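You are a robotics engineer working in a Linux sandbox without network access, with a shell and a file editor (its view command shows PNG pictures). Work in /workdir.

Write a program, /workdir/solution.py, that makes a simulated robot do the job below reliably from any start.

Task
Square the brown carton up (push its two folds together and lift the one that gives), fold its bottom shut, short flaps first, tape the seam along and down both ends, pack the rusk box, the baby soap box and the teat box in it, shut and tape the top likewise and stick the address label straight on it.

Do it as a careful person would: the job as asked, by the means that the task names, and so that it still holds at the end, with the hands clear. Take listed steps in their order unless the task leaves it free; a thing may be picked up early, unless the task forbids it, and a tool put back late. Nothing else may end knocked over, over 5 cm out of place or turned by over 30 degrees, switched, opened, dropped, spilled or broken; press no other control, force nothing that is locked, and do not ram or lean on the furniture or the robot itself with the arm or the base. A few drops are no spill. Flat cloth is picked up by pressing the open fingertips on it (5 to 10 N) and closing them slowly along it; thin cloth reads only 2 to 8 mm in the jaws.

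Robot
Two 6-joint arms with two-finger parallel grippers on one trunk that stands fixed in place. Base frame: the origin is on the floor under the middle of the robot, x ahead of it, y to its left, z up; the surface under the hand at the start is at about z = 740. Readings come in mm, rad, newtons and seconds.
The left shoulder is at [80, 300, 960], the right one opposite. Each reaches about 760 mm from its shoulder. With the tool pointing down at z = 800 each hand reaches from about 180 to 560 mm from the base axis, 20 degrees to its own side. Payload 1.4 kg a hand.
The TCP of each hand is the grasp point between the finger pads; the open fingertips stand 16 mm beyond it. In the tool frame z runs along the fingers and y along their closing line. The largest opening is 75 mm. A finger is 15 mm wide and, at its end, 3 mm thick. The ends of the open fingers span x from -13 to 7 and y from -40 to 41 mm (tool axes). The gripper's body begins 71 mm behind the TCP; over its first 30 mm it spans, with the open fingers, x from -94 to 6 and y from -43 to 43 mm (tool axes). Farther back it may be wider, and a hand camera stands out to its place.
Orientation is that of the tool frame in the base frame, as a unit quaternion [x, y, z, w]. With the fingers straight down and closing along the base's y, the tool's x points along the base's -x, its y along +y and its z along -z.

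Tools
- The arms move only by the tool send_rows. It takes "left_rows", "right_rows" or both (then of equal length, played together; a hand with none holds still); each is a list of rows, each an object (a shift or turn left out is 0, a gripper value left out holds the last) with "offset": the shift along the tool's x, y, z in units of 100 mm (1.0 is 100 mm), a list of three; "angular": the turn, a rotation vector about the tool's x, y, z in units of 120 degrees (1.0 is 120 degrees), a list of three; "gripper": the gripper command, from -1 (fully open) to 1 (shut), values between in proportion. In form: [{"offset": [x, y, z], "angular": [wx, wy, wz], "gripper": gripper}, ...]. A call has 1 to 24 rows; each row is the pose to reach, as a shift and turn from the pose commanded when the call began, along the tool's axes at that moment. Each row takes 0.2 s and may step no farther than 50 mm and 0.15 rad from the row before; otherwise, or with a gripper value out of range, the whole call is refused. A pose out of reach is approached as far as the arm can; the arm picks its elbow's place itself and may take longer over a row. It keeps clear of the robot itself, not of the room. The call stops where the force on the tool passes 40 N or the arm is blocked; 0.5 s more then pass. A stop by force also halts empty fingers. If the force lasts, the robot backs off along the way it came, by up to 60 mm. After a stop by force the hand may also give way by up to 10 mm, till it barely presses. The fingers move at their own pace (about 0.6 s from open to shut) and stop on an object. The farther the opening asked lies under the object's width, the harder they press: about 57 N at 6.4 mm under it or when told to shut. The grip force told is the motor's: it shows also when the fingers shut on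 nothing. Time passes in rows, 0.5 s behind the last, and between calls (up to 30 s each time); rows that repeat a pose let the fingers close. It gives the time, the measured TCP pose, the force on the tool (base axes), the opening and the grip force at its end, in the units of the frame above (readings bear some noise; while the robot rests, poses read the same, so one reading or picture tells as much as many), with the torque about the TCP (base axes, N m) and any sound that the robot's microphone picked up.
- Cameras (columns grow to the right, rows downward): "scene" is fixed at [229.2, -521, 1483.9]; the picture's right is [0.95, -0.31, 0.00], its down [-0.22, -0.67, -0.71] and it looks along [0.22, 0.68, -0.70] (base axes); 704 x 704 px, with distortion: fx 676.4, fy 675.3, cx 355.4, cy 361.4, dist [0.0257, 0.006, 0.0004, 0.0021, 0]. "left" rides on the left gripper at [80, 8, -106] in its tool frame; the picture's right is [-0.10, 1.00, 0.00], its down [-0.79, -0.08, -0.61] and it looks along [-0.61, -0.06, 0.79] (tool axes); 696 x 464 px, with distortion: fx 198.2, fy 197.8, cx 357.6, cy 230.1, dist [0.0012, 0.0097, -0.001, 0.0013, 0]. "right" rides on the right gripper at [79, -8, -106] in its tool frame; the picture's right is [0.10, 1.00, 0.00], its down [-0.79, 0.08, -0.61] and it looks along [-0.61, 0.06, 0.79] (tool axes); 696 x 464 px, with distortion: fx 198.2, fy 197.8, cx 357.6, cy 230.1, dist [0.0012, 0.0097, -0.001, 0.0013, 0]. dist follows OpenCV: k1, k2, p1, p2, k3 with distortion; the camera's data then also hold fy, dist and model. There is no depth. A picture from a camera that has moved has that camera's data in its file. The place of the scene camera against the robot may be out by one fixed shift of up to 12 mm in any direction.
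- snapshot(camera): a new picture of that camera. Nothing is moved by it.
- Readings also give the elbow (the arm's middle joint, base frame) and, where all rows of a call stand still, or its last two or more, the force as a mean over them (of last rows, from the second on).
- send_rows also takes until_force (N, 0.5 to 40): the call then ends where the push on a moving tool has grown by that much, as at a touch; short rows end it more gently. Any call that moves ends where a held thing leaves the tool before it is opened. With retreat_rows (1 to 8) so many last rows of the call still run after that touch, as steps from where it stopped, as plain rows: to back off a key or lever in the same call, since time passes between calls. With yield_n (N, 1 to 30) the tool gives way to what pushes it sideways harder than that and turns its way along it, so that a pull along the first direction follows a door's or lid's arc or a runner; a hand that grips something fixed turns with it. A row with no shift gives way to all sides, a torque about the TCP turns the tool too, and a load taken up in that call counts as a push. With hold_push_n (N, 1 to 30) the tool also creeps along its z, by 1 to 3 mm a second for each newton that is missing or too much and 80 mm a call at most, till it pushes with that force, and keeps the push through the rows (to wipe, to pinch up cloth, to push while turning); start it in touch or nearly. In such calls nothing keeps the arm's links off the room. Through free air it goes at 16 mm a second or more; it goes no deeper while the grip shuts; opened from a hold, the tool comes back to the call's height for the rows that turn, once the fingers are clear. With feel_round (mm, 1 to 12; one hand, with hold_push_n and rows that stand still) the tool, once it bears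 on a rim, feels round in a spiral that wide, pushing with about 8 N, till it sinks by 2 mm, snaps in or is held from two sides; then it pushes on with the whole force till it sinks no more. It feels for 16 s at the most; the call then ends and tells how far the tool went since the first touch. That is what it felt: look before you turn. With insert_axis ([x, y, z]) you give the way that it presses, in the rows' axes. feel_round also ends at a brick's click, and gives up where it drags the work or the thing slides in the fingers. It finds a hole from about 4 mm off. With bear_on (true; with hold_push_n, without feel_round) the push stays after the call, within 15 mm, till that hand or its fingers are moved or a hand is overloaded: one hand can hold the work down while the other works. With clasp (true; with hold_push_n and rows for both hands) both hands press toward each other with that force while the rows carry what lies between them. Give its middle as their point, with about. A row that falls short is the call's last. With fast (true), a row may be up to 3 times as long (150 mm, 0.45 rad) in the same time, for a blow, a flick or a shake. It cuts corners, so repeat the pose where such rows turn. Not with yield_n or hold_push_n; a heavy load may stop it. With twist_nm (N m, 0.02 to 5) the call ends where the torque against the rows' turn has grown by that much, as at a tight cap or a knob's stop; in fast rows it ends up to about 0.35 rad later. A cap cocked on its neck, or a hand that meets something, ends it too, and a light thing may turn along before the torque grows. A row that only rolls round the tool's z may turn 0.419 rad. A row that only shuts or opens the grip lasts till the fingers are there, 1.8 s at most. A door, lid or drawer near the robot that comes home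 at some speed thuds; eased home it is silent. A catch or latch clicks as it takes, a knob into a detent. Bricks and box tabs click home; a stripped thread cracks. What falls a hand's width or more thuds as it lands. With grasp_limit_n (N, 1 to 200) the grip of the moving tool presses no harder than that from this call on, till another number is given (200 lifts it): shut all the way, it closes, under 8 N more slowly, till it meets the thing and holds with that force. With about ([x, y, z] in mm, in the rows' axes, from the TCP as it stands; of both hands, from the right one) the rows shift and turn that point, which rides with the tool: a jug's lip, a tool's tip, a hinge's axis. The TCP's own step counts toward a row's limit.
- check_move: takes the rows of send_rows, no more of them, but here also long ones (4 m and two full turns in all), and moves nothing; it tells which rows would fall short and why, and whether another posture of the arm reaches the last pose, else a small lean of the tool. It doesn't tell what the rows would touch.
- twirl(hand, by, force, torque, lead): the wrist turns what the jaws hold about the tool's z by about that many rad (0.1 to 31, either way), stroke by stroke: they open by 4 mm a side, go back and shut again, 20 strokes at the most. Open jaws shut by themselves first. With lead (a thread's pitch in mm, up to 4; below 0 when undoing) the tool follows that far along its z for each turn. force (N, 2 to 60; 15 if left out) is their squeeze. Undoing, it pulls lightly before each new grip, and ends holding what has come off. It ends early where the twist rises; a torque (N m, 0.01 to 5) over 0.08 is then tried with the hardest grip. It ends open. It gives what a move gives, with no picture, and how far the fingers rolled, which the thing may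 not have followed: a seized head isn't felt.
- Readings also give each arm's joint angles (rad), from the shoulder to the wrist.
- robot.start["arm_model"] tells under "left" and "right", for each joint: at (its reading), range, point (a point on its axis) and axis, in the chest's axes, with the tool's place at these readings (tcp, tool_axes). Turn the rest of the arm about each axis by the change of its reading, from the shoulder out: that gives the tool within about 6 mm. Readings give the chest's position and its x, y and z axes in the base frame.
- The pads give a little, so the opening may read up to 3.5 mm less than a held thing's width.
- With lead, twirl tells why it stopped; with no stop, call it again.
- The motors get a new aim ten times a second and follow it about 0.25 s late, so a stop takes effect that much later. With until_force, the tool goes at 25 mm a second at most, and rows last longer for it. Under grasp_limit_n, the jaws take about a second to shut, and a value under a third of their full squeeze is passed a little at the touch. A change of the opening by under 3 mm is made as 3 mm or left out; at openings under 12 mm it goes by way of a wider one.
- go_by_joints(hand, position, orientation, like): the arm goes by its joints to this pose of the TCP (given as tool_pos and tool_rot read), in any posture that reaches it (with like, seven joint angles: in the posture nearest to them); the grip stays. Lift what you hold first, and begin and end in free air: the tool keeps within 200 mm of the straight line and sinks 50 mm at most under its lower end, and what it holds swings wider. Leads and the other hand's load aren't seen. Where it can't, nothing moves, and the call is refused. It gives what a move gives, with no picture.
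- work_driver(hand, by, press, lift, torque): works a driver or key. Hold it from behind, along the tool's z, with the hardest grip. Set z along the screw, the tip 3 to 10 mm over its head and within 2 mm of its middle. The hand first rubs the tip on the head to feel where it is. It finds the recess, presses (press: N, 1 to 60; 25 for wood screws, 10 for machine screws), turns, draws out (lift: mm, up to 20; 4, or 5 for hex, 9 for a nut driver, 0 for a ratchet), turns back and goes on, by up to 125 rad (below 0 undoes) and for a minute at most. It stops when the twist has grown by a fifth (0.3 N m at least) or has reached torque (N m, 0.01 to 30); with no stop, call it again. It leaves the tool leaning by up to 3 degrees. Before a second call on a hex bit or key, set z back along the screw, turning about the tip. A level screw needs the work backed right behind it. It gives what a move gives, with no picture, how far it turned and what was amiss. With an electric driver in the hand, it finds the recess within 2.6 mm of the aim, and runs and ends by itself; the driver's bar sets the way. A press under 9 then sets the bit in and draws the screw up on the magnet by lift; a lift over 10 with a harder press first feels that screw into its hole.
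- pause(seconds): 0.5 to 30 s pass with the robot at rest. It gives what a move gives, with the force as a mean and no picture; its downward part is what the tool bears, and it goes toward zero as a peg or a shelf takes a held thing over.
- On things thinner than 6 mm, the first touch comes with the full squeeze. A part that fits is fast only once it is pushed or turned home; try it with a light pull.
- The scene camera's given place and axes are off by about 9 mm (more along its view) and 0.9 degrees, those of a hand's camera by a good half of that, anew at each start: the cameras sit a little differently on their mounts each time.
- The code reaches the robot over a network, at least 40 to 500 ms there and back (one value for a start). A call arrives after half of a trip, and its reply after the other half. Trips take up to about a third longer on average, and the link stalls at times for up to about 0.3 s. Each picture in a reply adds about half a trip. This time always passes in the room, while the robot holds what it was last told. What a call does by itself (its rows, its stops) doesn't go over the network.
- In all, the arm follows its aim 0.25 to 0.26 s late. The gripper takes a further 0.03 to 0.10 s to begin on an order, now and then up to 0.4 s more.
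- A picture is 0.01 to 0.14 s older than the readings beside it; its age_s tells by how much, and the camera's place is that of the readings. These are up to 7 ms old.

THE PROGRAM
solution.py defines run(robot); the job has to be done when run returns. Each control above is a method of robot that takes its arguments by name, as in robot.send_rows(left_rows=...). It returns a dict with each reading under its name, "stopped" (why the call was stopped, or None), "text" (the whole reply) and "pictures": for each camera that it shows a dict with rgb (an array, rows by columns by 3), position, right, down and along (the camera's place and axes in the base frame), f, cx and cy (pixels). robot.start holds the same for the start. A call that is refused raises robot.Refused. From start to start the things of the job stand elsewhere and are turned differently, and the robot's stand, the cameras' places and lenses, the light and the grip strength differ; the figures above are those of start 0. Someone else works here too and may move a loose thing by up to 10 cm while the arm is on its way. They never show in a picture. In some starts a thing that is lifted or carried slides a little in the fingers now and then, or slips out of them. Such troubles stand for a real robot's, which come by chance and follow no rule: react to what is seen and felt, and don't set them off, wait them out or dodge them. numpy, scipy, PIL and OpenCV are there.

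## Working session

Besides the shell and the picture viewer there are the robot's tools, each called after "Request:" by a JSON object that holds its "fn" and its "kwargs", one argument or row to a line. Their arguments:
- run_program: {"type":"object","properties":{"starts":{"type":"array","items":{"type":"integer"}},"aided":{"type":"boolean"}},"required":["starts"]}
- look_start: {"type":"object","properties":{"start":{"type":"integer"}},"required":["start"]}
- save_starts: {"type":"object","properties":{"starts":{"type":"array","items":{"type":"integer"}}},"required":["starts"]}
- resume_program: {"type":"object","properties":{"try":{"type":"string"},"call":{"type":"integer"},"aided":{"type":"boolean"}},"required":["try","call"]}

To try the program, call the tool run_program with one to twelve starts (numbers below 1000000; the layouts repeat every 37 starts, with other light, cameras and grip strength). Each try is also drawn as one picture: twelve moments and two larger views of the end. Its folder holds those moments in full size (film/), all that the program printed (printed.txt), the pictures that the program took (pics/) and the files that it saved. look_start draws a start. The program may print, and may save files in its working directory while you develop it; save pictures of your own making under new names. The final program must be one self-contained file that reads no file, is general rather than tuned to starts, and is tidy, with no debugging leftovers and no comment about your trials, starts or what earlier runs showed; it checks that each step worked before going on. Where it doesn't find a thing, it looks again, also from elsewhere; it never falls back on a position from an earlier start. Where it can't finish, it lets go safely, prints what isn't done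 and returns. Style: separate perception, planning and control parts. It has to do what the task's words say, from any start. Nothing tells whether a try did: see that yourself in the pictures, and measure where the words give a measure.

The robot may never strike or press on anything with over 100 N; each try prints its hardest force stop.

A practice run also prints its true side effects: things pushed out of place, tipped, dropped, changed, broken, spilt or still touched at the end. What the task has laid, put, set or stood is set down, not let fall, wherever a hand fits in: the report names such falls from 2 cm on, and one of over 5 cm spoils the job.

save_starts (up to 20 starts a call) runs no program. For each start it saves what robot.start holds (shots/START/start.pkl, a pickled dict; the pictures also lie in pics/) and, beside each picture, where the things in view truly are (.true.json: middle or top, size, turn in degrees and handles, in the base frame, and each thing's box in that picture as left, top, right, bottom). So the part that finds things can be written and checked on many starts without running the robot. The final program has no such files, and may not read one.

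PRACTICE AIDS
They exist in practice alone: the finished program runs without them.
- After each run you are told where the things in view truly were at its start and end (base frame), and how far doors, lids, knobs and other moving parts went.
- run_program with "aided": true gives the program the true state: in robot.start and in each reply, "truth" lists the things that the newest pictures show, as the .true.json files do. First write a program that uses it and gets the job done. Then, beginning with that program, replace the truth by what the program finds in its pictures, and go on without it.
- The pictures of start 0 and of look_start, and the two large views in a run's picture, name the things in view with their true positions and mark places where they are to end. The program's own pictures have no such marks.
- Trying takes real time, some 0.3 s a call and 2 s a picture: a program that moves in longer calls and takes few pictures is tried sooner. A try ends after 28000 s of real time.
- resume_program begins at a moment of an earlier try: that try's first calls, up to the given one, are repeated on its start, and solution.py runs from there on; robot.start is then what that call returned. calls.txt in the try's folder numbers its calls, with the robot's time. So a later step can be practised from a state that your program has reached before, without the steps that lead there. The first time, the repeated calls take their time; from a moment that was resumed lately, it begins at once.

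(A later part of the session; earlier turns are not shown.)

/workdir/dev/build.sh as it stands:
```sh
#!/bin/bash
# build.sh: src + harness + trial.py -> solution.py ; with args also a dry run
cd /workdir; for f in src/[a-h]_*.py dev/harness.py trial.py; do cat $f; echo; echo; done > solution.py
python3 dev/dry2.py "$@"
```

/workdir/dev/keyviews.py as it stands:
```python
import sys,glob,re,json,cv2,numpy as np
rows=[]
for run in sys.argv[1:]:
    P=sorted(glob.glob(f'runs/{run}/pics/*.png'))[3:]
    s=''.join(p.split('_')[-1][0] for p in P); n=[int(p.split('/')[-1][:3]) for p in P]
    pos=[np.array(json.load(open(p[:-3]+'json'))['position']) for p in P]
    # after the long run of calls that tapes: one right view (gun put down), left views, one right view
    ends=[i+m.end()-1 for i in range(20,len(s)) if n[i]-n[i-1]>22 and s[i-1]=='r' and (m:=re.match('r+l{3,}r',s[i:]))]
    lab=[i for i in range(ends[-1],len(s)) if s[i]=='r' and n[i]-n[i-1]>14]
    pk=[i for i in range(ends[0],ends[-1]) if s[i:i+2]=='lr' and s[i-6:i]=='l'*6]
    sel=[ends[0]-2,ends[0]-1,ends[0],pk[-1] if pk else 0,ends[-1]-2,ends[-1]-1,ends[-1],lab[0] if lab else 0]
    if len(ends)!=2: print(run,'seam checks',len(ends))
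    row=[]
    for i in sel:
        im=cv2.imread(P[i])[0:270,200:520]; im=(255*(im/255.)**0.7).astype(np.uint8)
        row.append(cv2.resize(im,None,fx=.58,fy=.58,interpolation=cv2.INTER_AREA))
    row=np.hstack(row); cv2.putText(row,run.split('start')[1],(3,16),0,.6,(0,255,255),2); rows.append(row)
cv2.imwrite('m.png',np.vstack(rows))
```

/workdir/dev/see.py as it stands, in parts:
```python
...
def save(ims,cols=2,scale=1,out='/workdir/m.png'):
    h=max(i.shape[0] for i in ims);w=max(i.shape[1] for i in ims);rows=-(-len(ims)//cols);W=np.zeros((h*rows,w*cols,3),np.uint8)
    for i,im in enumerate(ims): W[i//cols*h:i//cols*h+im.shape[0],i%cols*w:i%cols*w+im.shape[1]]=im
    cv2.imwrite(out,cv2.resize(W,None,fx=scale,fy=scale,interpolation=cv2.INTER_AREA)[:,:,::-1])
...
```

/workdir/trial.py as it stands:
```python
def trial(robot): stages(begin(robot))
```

Request:
{"fn": "run_program", "kwargs": {
  "starts": [481033,518015,555001,592018,629026,666033,712345,823456,934567,45678]
}}

```text
start 481033: the program ran to its end; ended at 1106 s after 593 calls; force stops 0; side effects: none; picture: runs/116_start481033/film.png
truly, at the start (base frame, mm): brown carton middle [382.0, -234.0, 742.0], turned -135.0 degrees; rusk box middle [457.0, -5.0, 760.0], turned -136.0 degrees; brown carton inside top [351.0, -203.0, 818.0], turned -135.0 degrees; baby soap box middle [542.0, -82.0, 756.0], turned -143.0 degrees; teat box middle [628.0, 58.0, 760.0], turned -152.0 degrees; address label middle [643.0, -163.0, 815.0], turned -135.0 degrees; brown carton left bottom flap middle [347.0, -149.0, 748.0], turned to 0.0 degrees (shut 90.0, open 0.0); brown carton front bottom flap middle [320.0, -171.0, 742.0], turned to 0.0 degrees (shut 90.0, open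 0.0); brown carton left wall middle [407.0, -209.0, 748.0], turned to 2.0 degrees (shut 90.0, open 0.0); brown carton back bottom flap middle [214.0, -277.0, 751.0], turned to 0.0 degrees (shut 90.0, open 0.0); brown carton back wall middle [276.0, -340.0, 751.0], turned to 178.0 degrees (shut 90.0, open 0.0); cooktop dial middle [550.0, 522.0, 887.0], turned to 210.0 degrees (shut 210.0, open 0.0); brown carton left top flap middle [467.0, -269.0, 748.0], turned to 0.0 degrees (shut 90.0, open 0.0); brown carton front top flap middle [445.0, -297.0, 742.0], turned to 0.0 degrees (shut 90.0, open 0.0); brown carton back top flap middle [339.0, -403.0, 751.0], turned to 0.0 degrees (shut 90.0, open 0.0); label feeder middle [662.0, -181.0, 777.0], turned -135.0 degrees
truly, at the end (base frame, mm): brown carton middle [339.0, -257.0, 792.0], turned 129.0 degrees; address label middle [374.0, -231.0, 845.0], turned -142.0 degrees; brown carton left top flap middle [445.0, -266.0, 839.0], turned to 89.9 degrees (shut 90.0, open 0.0); brown carton front top flap middle [368.0, -233.0, 843.0], turned to 90.2 degrees (shut 90.0, open 0.0); brown carton left wall middle [469.0, -296.0, 792.0], turned to 89.9 degrees (shut 90.0, open 0.0); brown carton back top flap middle [428.0, -184.0, 843.0], turned to 90.2 degrees (shut 90.0, open 0.0); brown carton right top flap middle [352.0, -152.0, 839.0], turned to 89.9 degrees (shut 90.0, open 0.0); brown carton back wall middle [458.0, -160.0, 792.0], turned to 90.1 degrees (shut 90.0, open 0.0); carton leaflet middle [598.0, -518.0, 873.0], turned -139.0 degrees; brown carton right wall middle [328.0, -122.0, 792.0], turned to 89.9 degrees (shut 90.0, open 0.0); blue tape gun middle [113.0, -582.0, 769.0], turned -33.0 degrees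; label feeder middle [662.0, -181.0, 777.0], turned -135.0 degrees
truly, parts that move: brown carton left bottom flap turns from 90 (shut) to 0 (open) degrees: 0 at the start, -9.6 to 159.3 on the way, 89.7 at the end; brown carton front bottom flap turns from 90 (shut) to 0 (open) degrees: 0 at the start, -1.5 to 90.3 on the way, 90 at the end; brown carton left wall turns from 90 (shut) to 0 (open) degrees: 2 at the start, 2 to 135 on the way, 89.9 at the end; brown carton back bottom flap turns from 90 (shut) to 0 (open) degrees: 0 at the start, -2.6 to 90.3 on the way, 90 at the end; brown carton back wall turns from 90 (shut) to 0 (open) degrees: 178 at the start, 45 to 178 on the way, 90.1 at the end; cooktop dial turns from 210 (shut) to 0 (open) degrees: 210 at the start, 210 to 210 on the way, 210 at the end; brown carton left top flap turns from 90 (shut) to 0 (open) degrees: 0 at the start, 0 to 92 on the way, 89.9 at the end; brown carton front top flap turns from 90 (shut) to 0 (open) degrees: 0 at the start, -3.4 to 90.3 on the way, 90.2 at the end
The carton is packed, taped and labelled.

start 518015: the program ran to its end; ended at 1047 s after 575 calls; force stops 0; side effects: none; picture: runs/116_start518015/film.png
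truly, at the start (base frame, mm): brown carton middle [312.0, -163.0, 742.0], turned -135.0 degrees; rusk box middle [395.0, 68.0, 760.0], turned -137.0 degrees; brown carton inside top [280.0, -132.0, 818.0], turned -135.0 degrees; baby soap box middle [467.0, -15.0, 756.0], turned -135.0 degrees; teat box middle [565.0, 126.0, 760.0], turned 120.0 degrees; address label middle [573.0, -92.0, 815.0], turned -135.0 degrees; brown carton front top flap middle [375.0, -226.0, 742.0], turned to 0.0 degrees (shut 90.0, open 0.0); brown carton left top flap middle [397.0, -199.0, 748.0], turned to 0.0 degrees (shut 90.0, open 0.0); brown carton left wall middle [337.0, -139.0, 748.0], turned to 2.0 degrees (shut 90.0, open 0.0); brown carton back top flap middle [269.0, -332.0, 751.0], turned to 0.0 degrees (shut 90.0, open 0.0); brown carton back wall middle [206.0, -269.0, 751.0], turned to 178.0 degrees (shut 90.0, open 0.0); brown carton front bottom flap middle [249.0, -101.0, 742.0], turned to 0.0 degrees (shut 90.0, open 0.0); brown carton left bottom flap middle [277.0, -79.0, 748.0], turned to 0.0 degrees (shut 90.0, open 0.0); brown carton back bottom flap middle [143.0, -207.0, 751.0], turned to 0.0 degrees (shut 90.0, open 0.0); carton leaflet middle [532.0, -455.0, 873.0], turned -136.0 degrees; label feeder middle [591.0, -110.0, 777.0], turned -135.0 degrees
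truly, at the end (base frame, mm): brown carton middle [328.0, -269.0, 792.0], turned 125.0 degrees; address label middle [367.0, -241.0, 845.0], turned -145.0 degrees; brown carton left top flap middle [433.0, -284.0, 839.0], turned to 89.9 degrees (shut 90.0, open 0.0); brown carton front top flap middle [359.0, -247.0, 843.0], turned to 90.2 degrees (shut 90.0, open 0.0); brown carton left wall middle [455.0, -315.0, 792.0], turned to 89.4 degrees (shut 90.0, open 0.0); carton leaflet middle [532.0, -455.0, 873.0], turned -136.0 degrees; brown carton back top flap middle [421.0, -201.0, 843.0], turned to 90.2 degrees (shut 90.0, open 0.0); brown carton right top flap middle [348.0, -163.0, 839.0], turned to 89.9 degrees (shut 90.0, open 0.0); brown carton back wall middle [452.0, -179.0, 792.0], turned to 90.6 degrees (shut 90.0, open 0.0); brown carton back bottom flap middle [421.0, -201.0, 742.0], turned to 90.0 degrees (shut 90.0, open 0.0); brown carton right wall middle [325.0, -132.0, 792.0], turned to 89.4 degrees (shut 90.0, open 0.0); label feeder middle [591.0, -110.0, 777.0], turned -135.0 degrees; blue tape gun middle [40.0, -525.0, 769.0], turned -27.0 degrees
truly, parts that move: brown carton front top flap turns from 90 (shut) to 0 (open) degrees: 0 at the start, -1.8 to 90.3 on the way, 90.2 at the end; brown carton left top flap turns from 90 (shut) to 0 (open) degrees: 0 at the start, 0 to 90.6 on the way, 89.9 at the end; brown carton left wall turns from 90 (shut) to 0 (open) degrees: 2 at the start, 2 to 135 on the way, 89.4 at the end; brown carton back top flap turns from 90 (shut) to 0 (open) degrees: 0 at the start, 0 to 90.3 on the way, 90.2 at the end; brown carton back wall turns from 90 (shut) to 0 (open) degrees: 178 at the start, 45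 to 178 on the way, 90.6 at the end; brown carton front bottom flap turns from 90 (shut) to 0 (open) degrees: 0 at the start, -1.7 to 90.3 on the way, 90 at the end; brown carton left bottom flap turns from 90 (shut) to 0 (open) degrees: 0 at the start, -9.8 to 159.9 on the way, 89.7 at the end; brown carton back bottom flap turns from 90 (shut) to 0 (open) degrees: 0 at the start, -1.4 to 90.3 on the way, 90 at the end
Trying to pack the baby soap box: stopped in row 6 (left hand): the held thing left the tool; the commanded pose is now the measured one
The carton is packed, taped and labelled.

start 555001: the program ran to its end; ended at 1092 s after 558 calls; force stops 0; side effects: none; picture: runs/116_start555001/film.png
truly, at the start (base frame, mm): brown carton middle [312.0, -163.0, 742.0], turned -135.0 degrees; rusk box middle [385.0, 76.0, 760.0], turned -127.0 degrees; brown carton inside top [280.0, -132.0, 818.0], turned -135.0 degrees; baby soap box middle [467.0, -15.0, 756.0], turned -135.0 degrees; teat box middle [554.0, 120.0, 760.0], turned -138.0 degrees; address label middle [573.0, -92.0, 815.0], turned -135.0 degrees; brown carton left wall middle [337.0, -139.0, 748.0], turned to 2.0 degrees (shut 90.0, open 0.0); brown carton left bottom flap middle [277.0, -79.0, 748.0], turned to 0.0 degrees (shut 90.0, open 0.0); brown carton front bottom flap middle [249.0, -101.0, 742.0], turned to 0.0 degrees (shut 90.0, open 0.0); brown carton left top flap middle [397.0, -199.0, 748.0], turned to 0.0 degrees (shut 90.0, open 0.0); brown carton front top flap middle [375.0, -226.0, 742.0], turned to 0.0 degrees (shut 90.0, open 0.0); brown carton back wall middle [206.0, -269.0, 751.0], turned to 178.0 degrees (shut 90.0, open 0.0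); brown carton back bottom flap middle [143.0, -207.0, 751.0], turned to 0.0 degrees (shut 90.0, open 0.0); brown carton back top flap middle [269.0, -332.0, 751.0], turned to 0.0 degrees (shut 90.0, open 0.0); label feeder middle [591.0, -110.0, 777.0], turned -135.0 degrees; carton leaflet middle [518.0, -472.0, 873.0], turned -134.0 degrees
truly, at the end (base frame, mm): brown carton middle [335.0, -261.0, 792.0], turned 131.0 degrees; address label middle [371.0, -226.0, 846.0], turned -139.0 degrees; brown carton left top flap middle [440.0, -265.0, 839.0], turned to 89.9 degrees (shut 90.0, open 0.0); brown carton front top flap middle [363.0, -236.0, 843.0], turned to 90.3 degrees (shut 90.0, open 0.0); brown carton left wall middle [466.0, -293.0, 792.0], turned to 89.1 degrees (shut 90.0, open 0.0); carton leaflet middle [518.0, -472.0, 873.0], turned -134.0 degrees; brown carton back top flap middle [420.0, -183.0, 843.0], turned to 90.2 degrees (shut 90.0, open 0.0); brown carton right top flap middle [343.0, -154.0, 839.0], turned to 90.0 degrees (shut 90.0, open 0.0); brown carton back wall middle [449.0, -158.0, 792.0], turned to 90.9 degrees (shut 90.0, open 0.0); brown carton right wall middle [318.0, -125.0, 792.0], turned to 89.1 degrees (shut 90.0, open 0.0); label feeder middle [591.0, -110.0, 777.0], turned -135.0 degrees; blue tape gun middle [29.0, -515.0, 769.0], turned -34.0 degrees
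truly, parts that move: brown carton left wall turns from 90 (shut) to 0 (open) degrees: 2 at the start, 2 to 135 on the way, 89.1 at the end; brown carton left bottom flap turns from 90 (shut) to 0 (open) degrees: 0 at the start, -9.7 to 158.3 on the way, 89.7 at the end; brown carton front bottom flap turns from 90 (shut) to 0 (open) degrees: 0 at the start, -2 to 90.3 on the way, 90 at the end; brown carton left top flap turns from 90 (shut) to 0 (open) degrees: 0 at the start, -0.1 to 93.1 on the way, 89.9 at the end; brown carton front top flap turns from 90 (shut) to 0 (open) degrees: 0 at the start, -1.9 to 90.3 on the way, 90.3 at the end; brown carton back wall turns from 90 (shut) to 0 (open) degrees: 178 at the start, 45 to 178 on the way, 90.9 at the end; brown carton back bottom flap turns from 90 (shut) to 0 (open) degrees: 0 at the start, -1.4 to 90.3 on the way, 90 at the end; brown carton back top flap turns from 90 (shut) to 0 (open) degrees: 0 at the start, -0.9 to 90.3 on the way, 90.2 at the end
The carton is packed, taped and labelled.

start 592018: the program ran to its end; ended at 1135 s after 574 calls; force stops 1, the hardest at 40 N; side effects: none; picture: runs/116_start592018/film.png
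truly, at the start (base frame, mm): brown carton middle [312.0, -163.0, 742.0], turned -135.0 degrees; rusk box middle [396.0, 64.0, 760.0], turned -121.0 degrees; brown carton inside top [280.0, -132.0, 818.0], turned -135.0 degrees; baby soap box middle [467.0, -15.0, 756.0], turned -135.0 degrees; teat box middle [553.0, 100.0, 760.0], turned 162.0 degrees; address label middle [573.0, -92.0, 815.0], turned -135.0 degrees; brown carton front top flap middle [375.0, -226.0, 742.0], turned to 0.0 degrees (shut 90.0, open 0.0); brown carton left top flap middle [397.0, -199.0, 748.0], turned to 0.0 degrees (shut 90.0, open 0.0); brown carton back top flap middle [269.0, -332.0, 751.0], turned to 0.0 degrees (shut 90.0, open 0.0); brown carton back wall middle [206.0, -269.0, 751.0], turned to 178.0 degrees (shut 90.0, open 0.0); brown carton left wall middle [337.0, -139.0, 748.0], turned to 2.0 degrees (shut 90.0, open 0.0); cooktop dial middle [480.0, 593.0, 887.0], turned to 210.0 degrees (shut 210.0, open 0.0); brown carton front bottom flap middle [249.0, -101.0, 742.0], turned to 0.0 degrees (shut 90.0, open 0.0); brown carton left bottom flap middle [277.0, -79.0, 748.0], turned to 0.0 degrees (shut 90.0, open 0.0); brown carton back bottom flap middle [143.0, -207.0, 751.0], turned to 0.0 degrees (shut 90.0, open 0.0); carton leaflet middle [492.0, -481.0, 873.0], turned -134.0 degrees
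truly, at the end (base frame, mm): brown carton middle [332.0, -271.0, 792.0], turned 127.0 degrees; address label middle [369.0, -242.0, 846.0], turned -143.0 degrees; brown carton left top flap middle [437.0, -283.0, 839.0], turned to 89.9 degrees (shut 90.0, open 0.0); brown carton front top flap middle [362.0, -248.0, 843.0], turned to 90.3 degrees (shut 90.0, open 0.0); brown carton left wall middle [461.0, -313.0, 792.0], turned to 89.6 degrees (shut 90.0, open 0.0); carton leaflet middle [492.0, -481.0, 873.0], turned -134.0 degrees; brown carton back top flap middle [423.0, -200.0, 843.0], turned to 90.2 degrees (shut 90.0, open 0.0); brown carton right top flap middle [348.0, -166.0, 839.0], turned to 89.9 degrees (shut 90.0, open 0.0); brown carton back wall middle [454.0, -177.0, 792.0], turned to 90.4 degrees (shut 90.0, open 0.0); brown carton right wall middle [325.0, -135.0, 792.0], turned to 89.6 degrees (shut 90.0, open 0.0); label feeder middle [591.0, -110.0, 777.0], turned -135.0 degrees; blue tape gun middle [10.0, -507.0, 769.0], turned -24.0 degrees
truly, parts that move: brown carton front top flap turns from 90 (shut) to 0 (open) degrees: 0 at the start, -2.3 to 90.3 on the way, 90.3 at the end; brown carton left top flap turns from 90 (shut) to 0 (open) degrees: 0 at the start, 0 to 91.3 on the way, 89.9 at the end; brown carton back top flap turns from 90 (shut) to 0 (open) degrees: 0 at the start, -0.4 to 90.3 on the way, 90.2 at the end; brown carton back wall turns from 90 (shut) to 0 (open) degrees: 178 at the start, 45 to 178 on the way, 90.4 at the end; brown carton left wall turns from 90 (shut) to 0 (open) degrees: 2 at the start, 2 to 135 on the way, 89.6 at the end; cooktop dial turns from 210 (shut) to 0 (open) degrees: 210 at the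 start, 210 to 210 on the way, 210 at the end; brown carton front bottom flap turns from 90 (shut) to 0 (open) degrees: 0 at the start, -1.8 to 90.3 on the way, 90 at the end; brown carton left bottom flap turns from 90 (shut) to 0 (open) degrees: 0 at the start, -8.9 to 159.7 on the way, 89.7 at the end
Trying to fetch the tape gun: stopped in row 1 (right hand): the force on the tool passed its limit at 40 N (the readings are from after the stop); the commanded pose is now the measured one
The carton is packed, taped and labelled.

start 629026: the program ran to its end; ended at 1037 s after 496 calls; force stops 0; side effects: none; picture: runs/116_start629026/film.png
truly, at the start (base frame, mm): brown carton middle [486.0, -45.0, 742.0], turned -90.0 degrees; rusk box middle [392.0, 169.0, 760.0], turned -90.0 degrees; brown carton inside top [441.0, -45.0, 818.0], turned -90.0 degrees; baby soap box middle [491.0, 170.0, 756.0], turned -90.0 degrees; teat box middle [449.0, 298.0, 760.0], turned -108.0 degrees; address label middle [620.0, 190.0, 815.0], turned -90.0 degrees; brown carton front bottom flap middle [397.0, -45.0, 742.0], turned to 0.0 degrees (shut 90.0, open 0.0); brown carton left bottom flap middle [401.0, -10.0, 748.0], turned to 0.0 degrees (shut 90.0, open 0.0); brown carton back bottom flap middle [397.0, -195.0, 751.0], turned to 0.0 degrees (shut 90.0, open 0.0); brown carton right bottom flap middle [401.0, -230.0, 744.0], turned to -0.0 degrees (shut 90.0, open 0.0); brown carton left wall middle [486.0, -10.0, 748.0], turned to 2.0 degrees (shut 90.0, open 0.0); brown carton back wall middle [486.0, -195.0, 751.0], turned to 178.0 degrees (shut 90.0, open 0.0); brown carton right wall middle [486.0, -230.0, 744.0], turned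 to 2.0 degrees (shut 90.0, open 0.0); brown carton left top flap middle [571.0, -10.0, 748.0], turned to 0.0 degrees (shut 90.0, open 0.0); brown carton front top flap middle [575.0, -45.0, 742.0], turned to 0.0 degrees (shut 90.0, open 0.0); brown carton back top flap middle [575.0, -195.0, 751.0], turned to 0.0 degrees (shut 90.0, open 0.0)
truly, at the end (base frame, mm): brown carton middle [417.0, -131.0, 792.0], turned 133.0 degrees; address label middle [448.0, -96.0, 845.0], turned -136.0 degrees; blue tape gun middle [526.0, -500.0, 769.0], turned 3.0 degrees; brown carton front top flap middle [444.0, -105.0, 843.0], turned to 90.3 degrees (shut 90.0, open 0.0); brown carton left top flap middle [522.0, -131.0, 839.0], turned to 90.0 degrees (shut 90.0, open 0.0); brown carton left wall middle [548.0, -158.0, 792.0], turned to 88.8 degrees (shut 90.0, open 0.0); brown carton front bottom flap middle [444.0, -105.0, 742.0], turned to 90.0 degrees (shut 90.0, open 0.0); brown carton back top flap middle [498.0, -50.0, 843.0], turned to 90.2 degrees (shut 90.0, open 0.0); brown carton right top flap middle [421.0, -23.0, 839.0], turned to 90.0 degrees (shut 90.0, open 0.0); brown carton right wall middle [395.0, 4.0, 792.0], turned to 88.8 degrees (shut 90.0, open 0.0); label feeder middle [646.0, 190.0, 777.0], turned -90.0 degrees; brown carton back wall middle [526.0, -23.0, 792.0], turned to 91.2 degrees (shut 90.0, open 0.0)
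truly, parts that move: brown carton front bottom flap turns from 90 (shut) to 0 (open) degrees: 0 at the start, -1.6 to 90.3 on the way, 90 at the end; brown carton left bottom flap turns from 90 (shut) to 0 (open) degrees: 0 at the start, -9.4 to 160.1 on the way, 89.7 at the end; brown carton back bottom flap turns from 90 (shut) to 0 (open) degrees: 0 at the start, -1.5 to 90.3 on the way, 90 at the end; brown carton right bottom flap turns from 90 (shut) to 0 (open) degrees: -0 at the start, -0 to 90 on the way, 89.7 at the end; brown carton left wall turns from 90 (shut) to 0 (open) degrees: 2 at the start, 2 to 135 on the way, 88.8 at the end; brown carton back wall turns from 90 (shut) to 0 (open) degrees: 178 at the start, 45 to 178 on the way, 91.2 at the end; brown carton right wall turns from 90 (shut) to 0 (open) degrees: 2 at the start, 2 to 135 on the way, 88.8 at the end; brown carton left top flap turns from 90 (shut) to 0 (open) degrees: 0 at the start, -1.6 to 92.5 on the way, 90 at the end
The carton is packed, taped and labelled.

start 666033: the program ran to its end; ended at 1112 s after 582 calls; force stops 0; side effects: none; picture: runs/116_start666033/film.png
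truly, at the start (base frame, mm): brown carton middle [382.0, -234.0, 742.0], turned -135.0 degrees; rusk box middle [457.0, -5.0, 760.0], turned -136.0 degrees; brown carton inside top [351.0, -203.0, 818.0], turned -135.0 degrees; baby soap box middle [542.0, -82.0, 756.0], turned -143.0 degrees; teat box middle [628.0, 58.0, 760.0], turned -152.0 degrees; address label middle [643.0, -163.0, 815.0], turned -135.0 degrees; brown carton back wall middle [276.0, -340.0, 751.0], turned to 178.0 degrees (shut 90.0, open 0.0); brown carton back top flap middle [339.0, -403.0, 751.0], turned to 0.0 degrees (shut 90.0, open 0.0); brown carton left wall middle [407.0, -209.0, 748.0], turned to 2.0 degrees (shut 90.0, open 0.0); brown carton back bottom flap middle [214.0, -277.0, 751.0], turned to 0.0 degrees (shut 90.0, open 0.0); brown carton front top flap middle [445.0, -297.0, 742.0], turned to 0.0 degrees (shut 90.0, open 0.0); brown carton left top flap middle [467.0, -269.0, 748.0], turned to 0.0 degrees (shut 90.0, open 0.0); brown carton front bottom flap middle [320.0, -171.0, 742.0], turned to 0.0 degrees (shut 90.0, open 0.0); brown carton left bottom flap middle [347.0, -149.0, 748.0], turned to 0.0 degrees (shut 90.0, open 0.0); brown carton right bottom flap middle [192.0, -305.0, 744.0], turned to -0.0 degrees (shut 90.0, open 0.0); carton leaflet middle [598.0, -518.0, 873.0], turned -139.0 degrees
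truly, at the end (base frame, mm): brown carton middle [329.0, -254.0, 792.0], turned 127.0 degrees; address label middle [366.0, -226.0, 845.0], turned -143.0 degrees; brown carton left top flap middle [434.0, -267.0, 839.0], turned to 89.9 degrees (shut 90.0, open 0.0); brown carton front top flap middle [359.0, -231.0, 843.0], turned to 90.3 degrees (shut 90.0, open 0.0); brown carton left wall middle [457.0, -297.0, 792.0], turned to 89.6 degrees (shut 90.0, open 0.0); brown carton back top flap middle [420.0, -184.0, 843.0], turned to 90.2 degrees (shut 90.0, open 0.0); brown carton right top flap middle [345.0, -149.0, 839.0], turned to 90.0 degrees (shut 90.0, open 0.0); brown carton back wall middle [451.0, -161.0, 792.0], turned to 90.4 degrees (shut 90.0, open 0.0); brown carton back bottom flap middle [420.0, -184.0, 742.0], turned to 90.0 degrees (shut 90.0, open 0.0); carton leaflet middle [598.0, -518.0, 873.0], turned -139.0 degrees; brown carton right wall middle [322.0, -119.0, 792.0], turned to 89.6 degrees (shut 90.0, open 0.0); blue tape gun middle [111.0, -583.0, 769.0], turned -33.0 degrees; label feeder middle [662.0, -181.0, 777.0], turned -135.0 degrees
truly, parts that move: brown carton back wall turns from 90 (shut) to 0 (open) degrees: 178 at the start, 45 to 178 on the way, 90.4 at the end; brown carton back top flap turns from 90 (shut) to 0 (open) degrees: 0 at the start, -1.2 to 90.3 on the way, 90.2 at the end; brown carton left wall turns from 90 (shut) to 0 (open) degrees: 2 at the start, 2 to 135 on the way, 89.6 at the end; brown carton back bottom flap turns from 90 (shut) to 0 (open) degrees: 0 at the start, -1.7 to 90.3 on the way, 90 at the end; brown carton front top flap turns from 90 (shut) to 0 (open) degrees: 0 at the start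, -3.9 to 90.3 on the way, 90.3 at the end; brown carton left top flap turns from 90 (shut) to 0 (open) degrees: 0 at the start, 0 to 91.4 on the way, 89.9 at the end; brown carton front bottom flap turns from 90 (shut) to 0 (open) degrees: 0 at the start, -2.2 to 90.3 on the way, 90 at the end; brown carton left bottom flap turns from 90 (shut) to 0 (open) degrees: 0 at the start, -9.7 to 160.4 on the way, 89.7 at the end
The carton is packed, taped and labelled.

start 712345: the program ran to its end; ended at 1010 s after 508 calls; force stops 1, the hardest at 40 N; side effects: none; picture: runs/116_start712345/film.png
truly, at the start (base frame, mm): brown carton middle [486.0, -45.0, 742.0], turned -90.0 degrees; rusk box middle [374.0, 173.0, 760.0], turned -95.0 degrees; brown carton inside top [441.0, -45.0, 818.0], turned -90.0 degrees; baby soap box middle [491.0, 170.0, 756.0], turned -90.0 degrees; teat box middle [464.0, 339.0, 760.0], turned -71.0 degrees; address label middle [620.0, 190.0, 815.0], turned -90.0 degrees; brown carton front bottom flap middle [397.0, -45.0, 742.0], turned to 0.0 degrees (shut 90.0, open 0.0); brown carton left bottom flap middle [401.0, -10.0, 748.0], turned to 0.0 degrees (shut 90.0, open 0.0); brown carton back bottom flap middle [397.0, -195.0, 751.0], turned to 0.0 degrees (shut 90.0, open 0.0); brown carton right bottom flap middle [401.0, -230.0, 744.0], turned to -0.0 degrees (shut 90.0, open 0.0); brown carton left wall middle [486.0, -10.0, 748.0], turned to 2.0 degrees (shut 90.0, open 0.0); brown carton back wall middle [486.0, -195.0, 751.0], turned to 178.0 degrees (shut 90.0, open 0.0); label feeder middle [646.0, 190.0, 777.0], turned -90.0 degrees; brown carton right wall middle [486.0, -230.0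, 744.0], turned to 2.0 degrees (shut 90.0, open 0.0); brown carton left top flap middle [571.0, -10.0, 748.0], turned to 0.0 degrees (shut 90.0, open 0.0); brown carton front top flap middle [575.0, -45.0, 742.0], turned to 0.0 degrees (shut 90.0, open 0.0)
truly, at the end (base frame, mm): brown carton middle [412.0, -130.0, 792.0], turned 132.0 degrees; address label middle [447.0, -92.0, 845.0], turned -137.0 degrees; blue tape gun middle [518.0, -480.0, 769.0], turned 13.0 degrees; brown carton front top flap middle [441.0, -105.0, 843.0], turned to 90.3 degrees (shut 90.0, open 0.0); brown carton left top flap middle [518.0, -134.0, 839.0], turned to 90.0 degrees (shut 90.0, open 0.0); brown carton left wall middle [543.0, -162.0, 792.0], turned to 89.0 degrees (shut 90.0, open 0.0); brown carton front bottom flap middle [441.0, -105.0, 742.0], turned to 90.0 degrees (shut 90.0, open 0.0); brown carton back top flap middle [497.0, -52.0, 843.0], turned to 90.2 degrees (shut 90.0, open 0.0); brown carton right wall middle [395.0, 5.0, 792.0], turned to 89.0 degrees (shut 90.0, open 0.0); brown carton right top flap middle [421.0, -23.0, 839.0], turned to 90.0 degrees (shut 90.0, open 0.0); cooktop dial middle [70.0, 609.0, 887.0], turned to 210.0 degrees (shut 210.0, open 0.0); label feeder middle [646.0, 190.0, 777.0], turned -90.0 degrees; brown carton back wall middle [526.0, -26.0, 792.0], turned to 91.0 degrees (shut 90.0, open 0.0)
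truly, parts that move: brown carton front bottom flap turns from 90 (shut) to 0 (open) degrees: 0 at the start, -1.3 to 90.3 on the way, 90 at the end; brown carton left bottom flap turns from 90 (shut) to 0 (open) degrees: 0 at the start, -8.9 to 161.1 on the way, 89.7 at the end; brown carton back bottom flap turns from 90 (shut) to 0 (open) degrees: 0 at the start, -1.4 to 90.3 on the way, 90 at the end; brown carton right bottom flap turns from 90 (shut) to 0 (open) degrees: -0 at the start, -0.6 to 97.2 on the way, 89.7 at the end; brown carton left wall turns from 90 (shut) to 0 (open) degrees: 2 at the start, 2 to 135 on the way, 89 at the end; brown carton back wall turns from 90 (shut) to 0 (open) degrees: 178 at the start, 45 to 178 on the way, 91 at the end; brown carton right wall turns from 90 (shut) to 0 (open) degrees: 2 at the start, 2 to 135 on the way, 89 at the end; brown carton left top flap turns from 90 (shut) to 0 (open) degrees: 0 at the start, -2 to 94.5 on the way, 90 at the end
Trying to pack the rusk box: stopped in row 7 (left hand): the force on the tool passed its limit at 40 N (the readings are from after the stop); the commanded pose is now the measured one
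The carton is packed, taped and labelled.

start 823456: the program ran to its end; ended at 1033 s after 500 calls; force stops 0; side effects: none; picture: runs/116_start823456/film.png
truly, at the start (base frame, mm): brown carton middle [486.0, -45.0, 742.0], turned -90.0 degrees; rusk box middle [374.0, 173.0, 760.0], turned -95.0 degrees; brown carton inside top [441.0, -45.0, 818.0], turned -90.0 degrees; baby soap box middle [491.0, 170.0, 756.0], turned -90.0 degrees; teat box middle [464.0, 339.0, 760.0], turned -71.0 degrees; address label middle [620.0, 190.0, 815.0], turned -90.0 degrees; brown carton front bottom flap middle [397.0, -45.0, 742.0], turned to 0.0 degrees (shut 90.0, open 0.0); brown carton left bottom flap middle [401.0, -10.0, 748.0], turned to 0.0 degrees (shut 90.0, open 0.0); brown carton back bottom flap middle [397.0, -195.0, 751.0], turned to 0.0 degrees (shut 90.0, open 0.0); brown carton left wall middle [486.0, -10.0, 748.0], turned to 2.0 degrees (shut 90.0, open 0.0); brown carton back wall middle [486.0, -195.0, 751.0], turned to 178.0 degrees (shut 90.0, open 0.0); electric cooktop middle [-10.0, 785.0, 882.0], turned 0.0 degrees; brown carton left top flap middle [571.0, -10.0, 748.0], turned to 0.0 degrees (shut 90.0, open 0.0); brown carton front top flap middle [575.0, -45.0, 742.0], turned to 0.0 degrees (shut 90.0, open 0.0); brown carton back top flap middle [575.0, -195.0, 751.0], turned to 0.0 degrees (shut 90.0, open 0.0)
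truly, at the end (base frame, mm): brown carton middle [418.0, -127.0, 792.0], turned 131.0 degrees; address label middle [450.0, -96.0, 845.0], turned -139.0 degrees; blue tape gun middle [517.0, -481.0, 769.0], turned 13.0 degrees; brown carton front top flap middle [447.0, -102.0, 843.0], turned to 90.3 degrees (shut 90.0, open 0.0); brown carton left top flap middle [523.0, -131.0, 839.0], turned to 89.9 degrees (shut 90.0, open 0.0); brown carton left wall middle [549.0, -159.0, 792.0], turned to 88.8 degrees (shut 90.0, open 0.0); brown carton front bottom flap middle [447.0, -102.0, 742.0], turned to 90.0 degrees (shut 90.0, open 0.0); brown carton back top flap middle [503.0, -49.0, 843.0], turned to 90.2 degrees (shut 90.0, open 0.0); brown carton right wall middle [401.0, 8.0, 792.0], turned to 88.8 degrees (shut 90.0, open 0.0); brown carton right top flap middle [426.0, -20.0, 839.0], turned to 90.0 degrees (shut 90.0, open 0.0); label feeder middle [646.0, 190.0, 777.0], turned -90.0 degrees; brown carton back wall middle [531.0, -24.0, 792.0], turned to 91.2 degrees (shut 90.0, open 0.0)
truly, parts that move: brown carton front bottom flap turns from 90 (shut) to 0 (open) degrees: 0 at the start, -1.1 to 90.3 on the way, 90 at the end; brown carton left bottom flap turns from 90 (shut) to 0 (open) degrees: 0 at the start, -8.6 to 160.6 on the way, 89.7 at the end; brown carton back bottom flap turns from 90 (shut) to 0 (open) degrees: 0 at the start, -1.4 to 90.3 on the way, 90 at the end; brown carton left wall turns from 90 (shut) to 0 (open) degrees: 2 at the start, 2 to 135 on the way, 88.8 at the end; brown carton back wall turns from 90 (shut) to 0 (open) degrees: 178 at the start, 45 to 178 on the way, 91.2 at the end; brown carton left top flap turns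 from 90 (shut) to 0 (open) degrees: 0 at the start, -1 to 92.9 on the way, 89.9 at the end; brown carton front top flap turns from 90 (shut) to 0 (open) degrees: 0 at the start, -4.4 to 90.3 on the way, 90.3 at the end; brown carton back top flap turns from 90 (shut) to 0 (open) degrees: 0 at the start, -1.5 to 90.3 on the way, 90.2 at the end
The carton is packed, taped and labelled.

start 934567: the program ran to its end; ended at 491 s after 156 calls; force stops 1, the hardest at 40 N; side effects: none; picture: runs/116_start934567/film.png
truly, at the start (base frame, mm): brown carton middle [486.0, -45.0, 742.0], turned -90.0 degrees; rusk box middle [374.0, 173.0, 760.0], turned -95.0 degrees; brown carton inside top [441.0, -45.0, 818.0], turned -90.0 degrees; baby soap box middle [491.0, 170.0, 756.0], turned -90.0 degrees; teat box middle [464.0, 338.0, 760.0], turned -71.0 degrees; address label middle [620.0, 190.0, 815.0], turned -90.0 degrees; brown carton front bottom flap middle [397.0, -45.0, 742.0], turned to 0.0 degrees (shut 90.0, open 0.0); brown carton left bottom flap middle [401.0, -10.0, 748.0], turned to 0.0 degrees (shut 90.0, open 0.0); brown carton back bottom flap middle [397.0, -195.0, 751.0], turned to 0.0 degrees (shut 90.0, open 0.0); brown carton right bottom flap middle [401.0, -230.0, 744.0], turned to -0.0 degrees (shut 90.0, open 0.0); brown carton left wall middle [486.0, -10.0, 748.0], turned to 2.0 degrees (shut 90.0, open 0.0); brown carton back wall middle [486.0, -195.0, 751.0], turned to 178.0 degrees (shut 90.0, open 0.0); brown carton right wall middle [486.0, -230.0, 744.0], turned to 2.0 degrees (shut 90.0, open 0.0); brown carton left top flap middle [571.0, -10.0, 748.0], turned to 0.0 degrees (shut 90.0, open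 0.0); brown carton front top flap middle [575.0, -45.0, 742.0], turned to 0.0 degrees (shut 90.0, open 0.0); brown carton back top flap middle [575.0, -195.0, 751.0], turned to 0.0 degrees (shut 90.0, open 0.0)
truly, at the end (base frame, mm): brown carton middle [490.0, -13.0, 742.0], turned -92.0 degrees; rusk box middle [371.0, 208.0, 760.0], turned -89.0 degrees; brown carton inside top [446.0, -11.0, 818.0], turned -92.0 degrees; baby soap box middle [490.0, 186.0, 756.0], turned -94.0 degrees; teat box middle [464.0, 338.0, 760.0], turned -71.0 degrees; address label middle [620.0, 190.0, 815.0], turned -90.0 degrees; blue tape gun middle [518.0, -481.0, 769.0], turned 14.0 degrees; brown carton right bottom flap middle [399.0, -175.0, 794.0], turned to -0.0 degrees (shut 90.0, open 0.0); brown carton right wall middle [483.0, -179.0, 794.0], turned to 43.6 degrees (shut 90.0, open 0.0); brown carton back bottom flap middle [397.0, -118.0, 849.0], turned to 0.0 degrees (shut 90.0, open 0.0); brown carton back wall middle [486.0, -122.0, 849.0], turned to 136.4 degrees (shut 90.0, open 0.0); brown carton right top flap middle [568.0, -182.0, 794.0], turned to -0.0 degrees (shut 90.0, open 0.0); brown carton back top flap middle [575.0, -125.0, 849.0], turned to 0.0 degrees (shut 90.0, open 0.0); brown carton left bottom flap middle [408.0, 47.0, 796.0], turned to 1.5 degrees (shut 90.0, open 0.0); brown carton left wall middle [493.0, 44.0, 797.0], turned to 43.6 degrees (shut 90.0, open 0.0); cooktop dial middle [70.0, 609.0, 887.0], turned to 210.0 degrees (shut 210.0, open 0.0)
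truly, parts that move: brown carton front bottom flap turns from 90 (shut) to 0 (open) degrees: 0 at the start, 0 to 0 on the way, 0 at the end; brown carton left bottom flap turns from 90 (shut) to 0 (open) degrees: 0 at the start, 0 to 1.7 on the way, 1.5 at the end; brown carton back bottom flap turns from 90 (shut) to 0 (open) degrees: 0 at the start, 0 to 0 on the way, 0 at the end; brown carton right bottom flap turns from 90 (shut) to 0 (open) degrees: -0 at the start, -0 to -0 on the way, -0 at the end; brown carton left wall turns from 90 (shut) to 0 (open) degrees: 2 at the start, 2 to 104.6 on the way, 43.6 at the end; brown carton back wall turns from 90 (shut) to 0 (open) degrees: 178 at the start, 75.4 to 178 on the way, 136.4 at the end; brown carton right wall turns from 90 (shut) to 0 (open) degrees: 2 at the start, 2 to 104.6 on the way, 43.6 at the end; brown carton left top flap turns from 90 (shut) to 0 (open) degrees: 0 at the start, 0 to 5.9 on the way, 1.5 at the end
Trying to square the carton up: the carton is not to be seen
Trying to square the carton up: the fold slipped from the fingers
Trying to square the carton up: stopped in row 12 (left hand): the force on the tool passed its limit at 40 N (the readings are from after the stop); the commanded pose is now the measured one
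Trying to square the carton up: the fold slipped from the fingers
Not done: square the carton up, stand it on its top, fetch the tape gun, fold the bottom, tape the bottom, turn the carton over, pack the rusk box, pack the baby soap box, pack the teat box, fold the top, tape the top, take the label, stick the label on, put the tape gun back

start 45678: the program ran to its end; ended at 1007 s after 492 calls; force stops 0; side effects: none; picture: runs/116_start45678/film.png
truly, at the start (base frame, mm): brown carton middle [486.0, -45.0, 742.0], turned -90.0 degrees; rusk box middle [396.0, 170.0, 760.0], turned -90.0 degrees; brown carton inside top [441.0, -45.0, 818.0], turned -90.0 degrees; baby soap box middle [491.0, 170.0, 756.0], turned -90.0 degrees; teat box middle [499.0, 350.0, 760.0], turned 35.0 degrees; address label middle [620.0, 190.0, 815.0], turned -90.0 degrees; brown carton front bottom flap middle [397.0, -45.0, 742.0], turned to 0.0 degrees (shut 90.0, open 0.0); brown carton left bottom flap middle [401.0, -10.0, 748.0], turned to 0.0 degrees (shut 90.0, open 0.0); brown carton back bottom flap middle [397.0, -195.0, 751.0], turned to 0.0 degrees (shut 90.0, open 0.0); brown carton left wall middle [486.0, -10.0, 748.0], turned to 2.0 degrees (shut 90.0, open 0.0); brown carton right bottom flap middle [401.0, -230.0, 744.0], turned to -0.0 degrees (shut 90.0, open 0.0); brown carton back wall middle [486.0, -195.0, 751.0], turned to 178.0 degrees (shut 90.0, open 0.0); brown carton right wall middle [486.0, -230.0, 744.0], turned to 2.0 degrees (shut 90.0, open 0.0); brown carton left top flap middle [571.0, -10.0, 748.0], turned to 0.0 degrees (shut 90.0, open 0.0); brown carton front top flap middle [575.0, -45.0, 742.0], turned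 to 0.0 degrees (shut 90.0, open 0.0); brown carton back top flap middle [575.0, -195.0, 751.0], turned to 0.0 degrees (shut 90.0, open 0.0)
truly, at the end (base frame, mm): brown carton middle [411.0, -125.0, 792.0], turned 130.0 degrees; address label middle [447.0, -89.0, 845.0], turned -140.0 degrees; blue tape gun middle [503.0, -489.0, 769.0], turned 17.0 degrees; brown carton left top flap middle [516.0, -133.0, 839.0], turned to 89.9 degrees (shut 90.0, open 0.0); brown carton front top flap middle [440.0, -101.0, 843.0], turned to 90.3 degrees (shut 90.0, open 0.0); brown carton left wall middle [541.0, -162.0, 792.0], turned to 89.3 degrees (shut 90.0, open 0.0); brown carton front bottom flap middle [440.0, -101.0, 742.0], turned to 90.0 degrees (shut 90.0, open 0.0); brown carton back top flap middle [499.0, -50.0, 843.0], turned to 90.2 degrees (shut 90.0, open 0.0); brown carton right wall middle [398.0, 11.0, 792.0], turned to 89.3 degrees (shut 90.0, open 0.0); brown carton right top flap middle [423.0, -19.0, 839.0], turned to 89.9 degrees (shut 90.0, open 0.0); label feeder middle [646.0, 190.0, 777.0], turned -90.0 degrees; brown carton back wall middle [528.0, -26.0, 792.0], turned to 90.7 degrees (shut 90.0, open 0.0)
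truly, parts that move: brown carton front bottom flap turns from 90 (shut) to 0 (open) degrees: 0 at the start, -1.7 to 90.3 on the way, 90 at the end; brown carton left bottom flap turns from 90 (shut) to 0 (open) degrees: 0 at the start, -9.1 to 159.2 on the way, 89.7 at the end; brown carton back bottom flap turns from 90 (shut) to 0 (open) degrees: 0 at the start, -1.4 to 90.3 on the way, 90 at the end; brown carton left wall turns from 90 (shut) to 0 (open) degrees: 2 at the start, 2 to 135 on the way, 89.3 at the end; brown carton right bottom flap turns from 90 (shut) to 0 (open) degrees: -0 at the start, -0 to 91.6 on the way, 89.7 at the end; brown carton back wall turns from 90 (shut) to 0 (open) degrees: 178 at the start, 45 to 178 on the way, 90.7 at the end; brown carton right wall turns from 90 (shut) to 0 (open) degrees: 2 at the start, 2 to 135 on the way, 89.3 at the end; brown carton left top flap turns from 90 (shut) to 0 (open) degrees: 0 at the start, -1.3 to 92.1 on the way, 89.9 at the end
The carton is packed, taped and labelled.
```

```bash
cd /workdir; cmp solution.py dev/final_v3.py && echo same; python3 dev/keyviews.py $(ls runs | grep ^116_ | grep -v 934567); python3 -c "
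from PIL import Image; i=Image.open('m.png'); i.resize((i.width*4//5,i.height*4//5),Image.LANCZOS).save('m1.png')"; ls runs/116_start934567/pics/*.png | xargs -n1 basename | sed 's/.png//;s/_left/l/;s/_right/r/' | tr '\n' ' '; python3 - <<'E'
from PIL import Image; import glob
F=sorted(glob.glob('runs/116_start934567/film/*.png')); print(len(F), Image.open(F[0]).size, [f.split('/')[-1] for f in F])
E
```

```text
same
000l 000r 000_scene 005l 008l 010l 014r 018r 020r 025r 028r 031r 033r 037r 042l 046l 050l 052l 057l 061r 092l 096l 098l 102l 105l 111l 115l 117l 120l 123l 127r 145l 147l 149l 152l 155r 166l 168l 170l 173l 176r 12 (640, 400) ['00_0s.png', '01_18s.png', '02_58s.png', '03_94s.png', '04_114s.png', '05_136s.png', '06_163s.png', '07_192s.png', '08_234s.png', '09_317s.png', '10_399s.png', '11_491s.png']
```

View /workdir/m1.png

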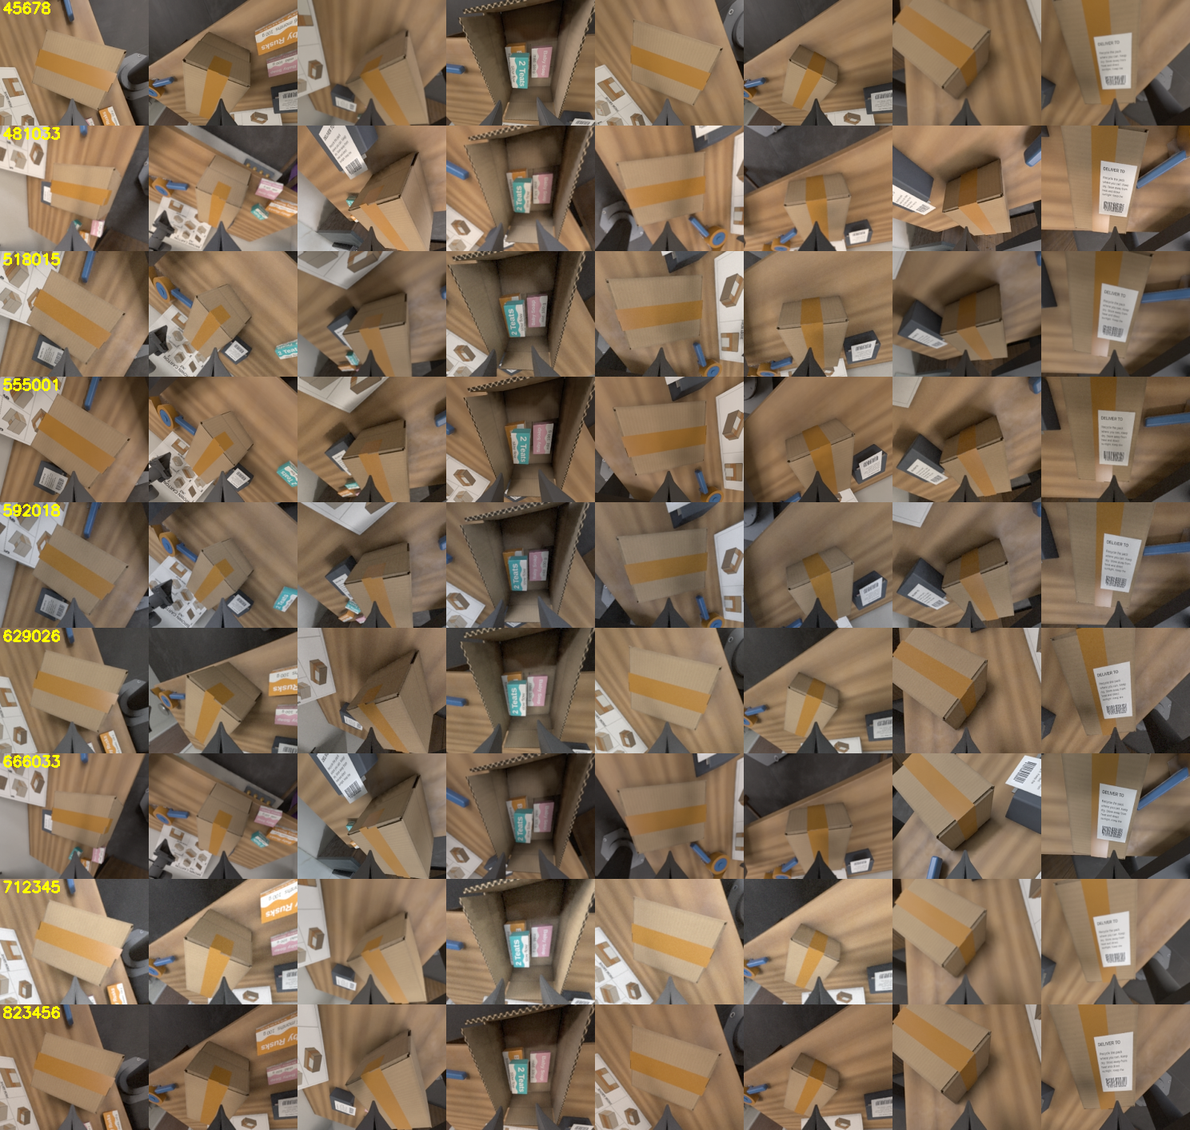

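```bash
cd /workdir; echo 'def trial(robot): stages(begin(robot), "find", "pack the rusk")' > trial.py; dev/build.sh 2>&1 | tail -1; sed -n 1,39p src/f_poses.py
```

```text
dry t 539 cpu 11.0
# ------------------------------------------- planning: where the hands go

TOP = HALF_HEIGHT + CARD / 2
END = HALF_LENGTH + CARD
TIPPED = 22


def carton_pose(place, yaw, on_flaps):
    """The carton's frame when its near short wall faces yaw; it stands on open flaps or a shut end."""
    return pose((*place, TABLE + (HALF_HEIGHT + FLAP if on_flaps else TOP)), rot(Z, yaw - 180))


def footing(carton):
    """The frame on the table under the lying carton's front wall."""
    return carton.pose @ inv(lying_pose(np.eye(4), 90 - carton.skew))


def pad_touches(hand, T, point):
    """Ways for a hand's pads to bear from above on a point of a thing at T; all in the thing's frame."""
    return [inv(T) @ put(app(T, point), aimed(tilt, yaw - 90 * SIDE[hand], roll))
            for tilt in (25, 15, 34) for yaw in (0, -20, 20, -40, 40, -70, 70) for roll in (-90, 90)]


# Where the fingertips bear to slide the flat carton, and the packed one.
FLAT_POINTS = dict(zip(HANDS, app(inv(lying_pose(np.eye(4), 2)), [(-20, 70, 9), (105, -60, 13)])))
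LID_POINTS = {LEFT: (-85, 50, TOP), RIGHT: (85, -50, TOP)}


def fold_stop(F, off, height, lean=28):
    """The left fingertips on the table, beside the fold that stays down."""
    return F @ put((-32, HALF_LENGTH + 6 + off, height), rot(X, -lean) @ down(), (0, 3, 16))


def fold_lift(F, deg, off=0, height=0):
    """The right fingertips' edge in the crease of the fold that gives."""
    point = (-32, -off - HALF_LENGTH - 2 * HALF_WIDTH * cosd(deg), CARD + 2 * HALF_WIDTH * sind(deg) + height)
    return F @ put(point, rot(X, 25) @ down(), (0, 3, 16))
```

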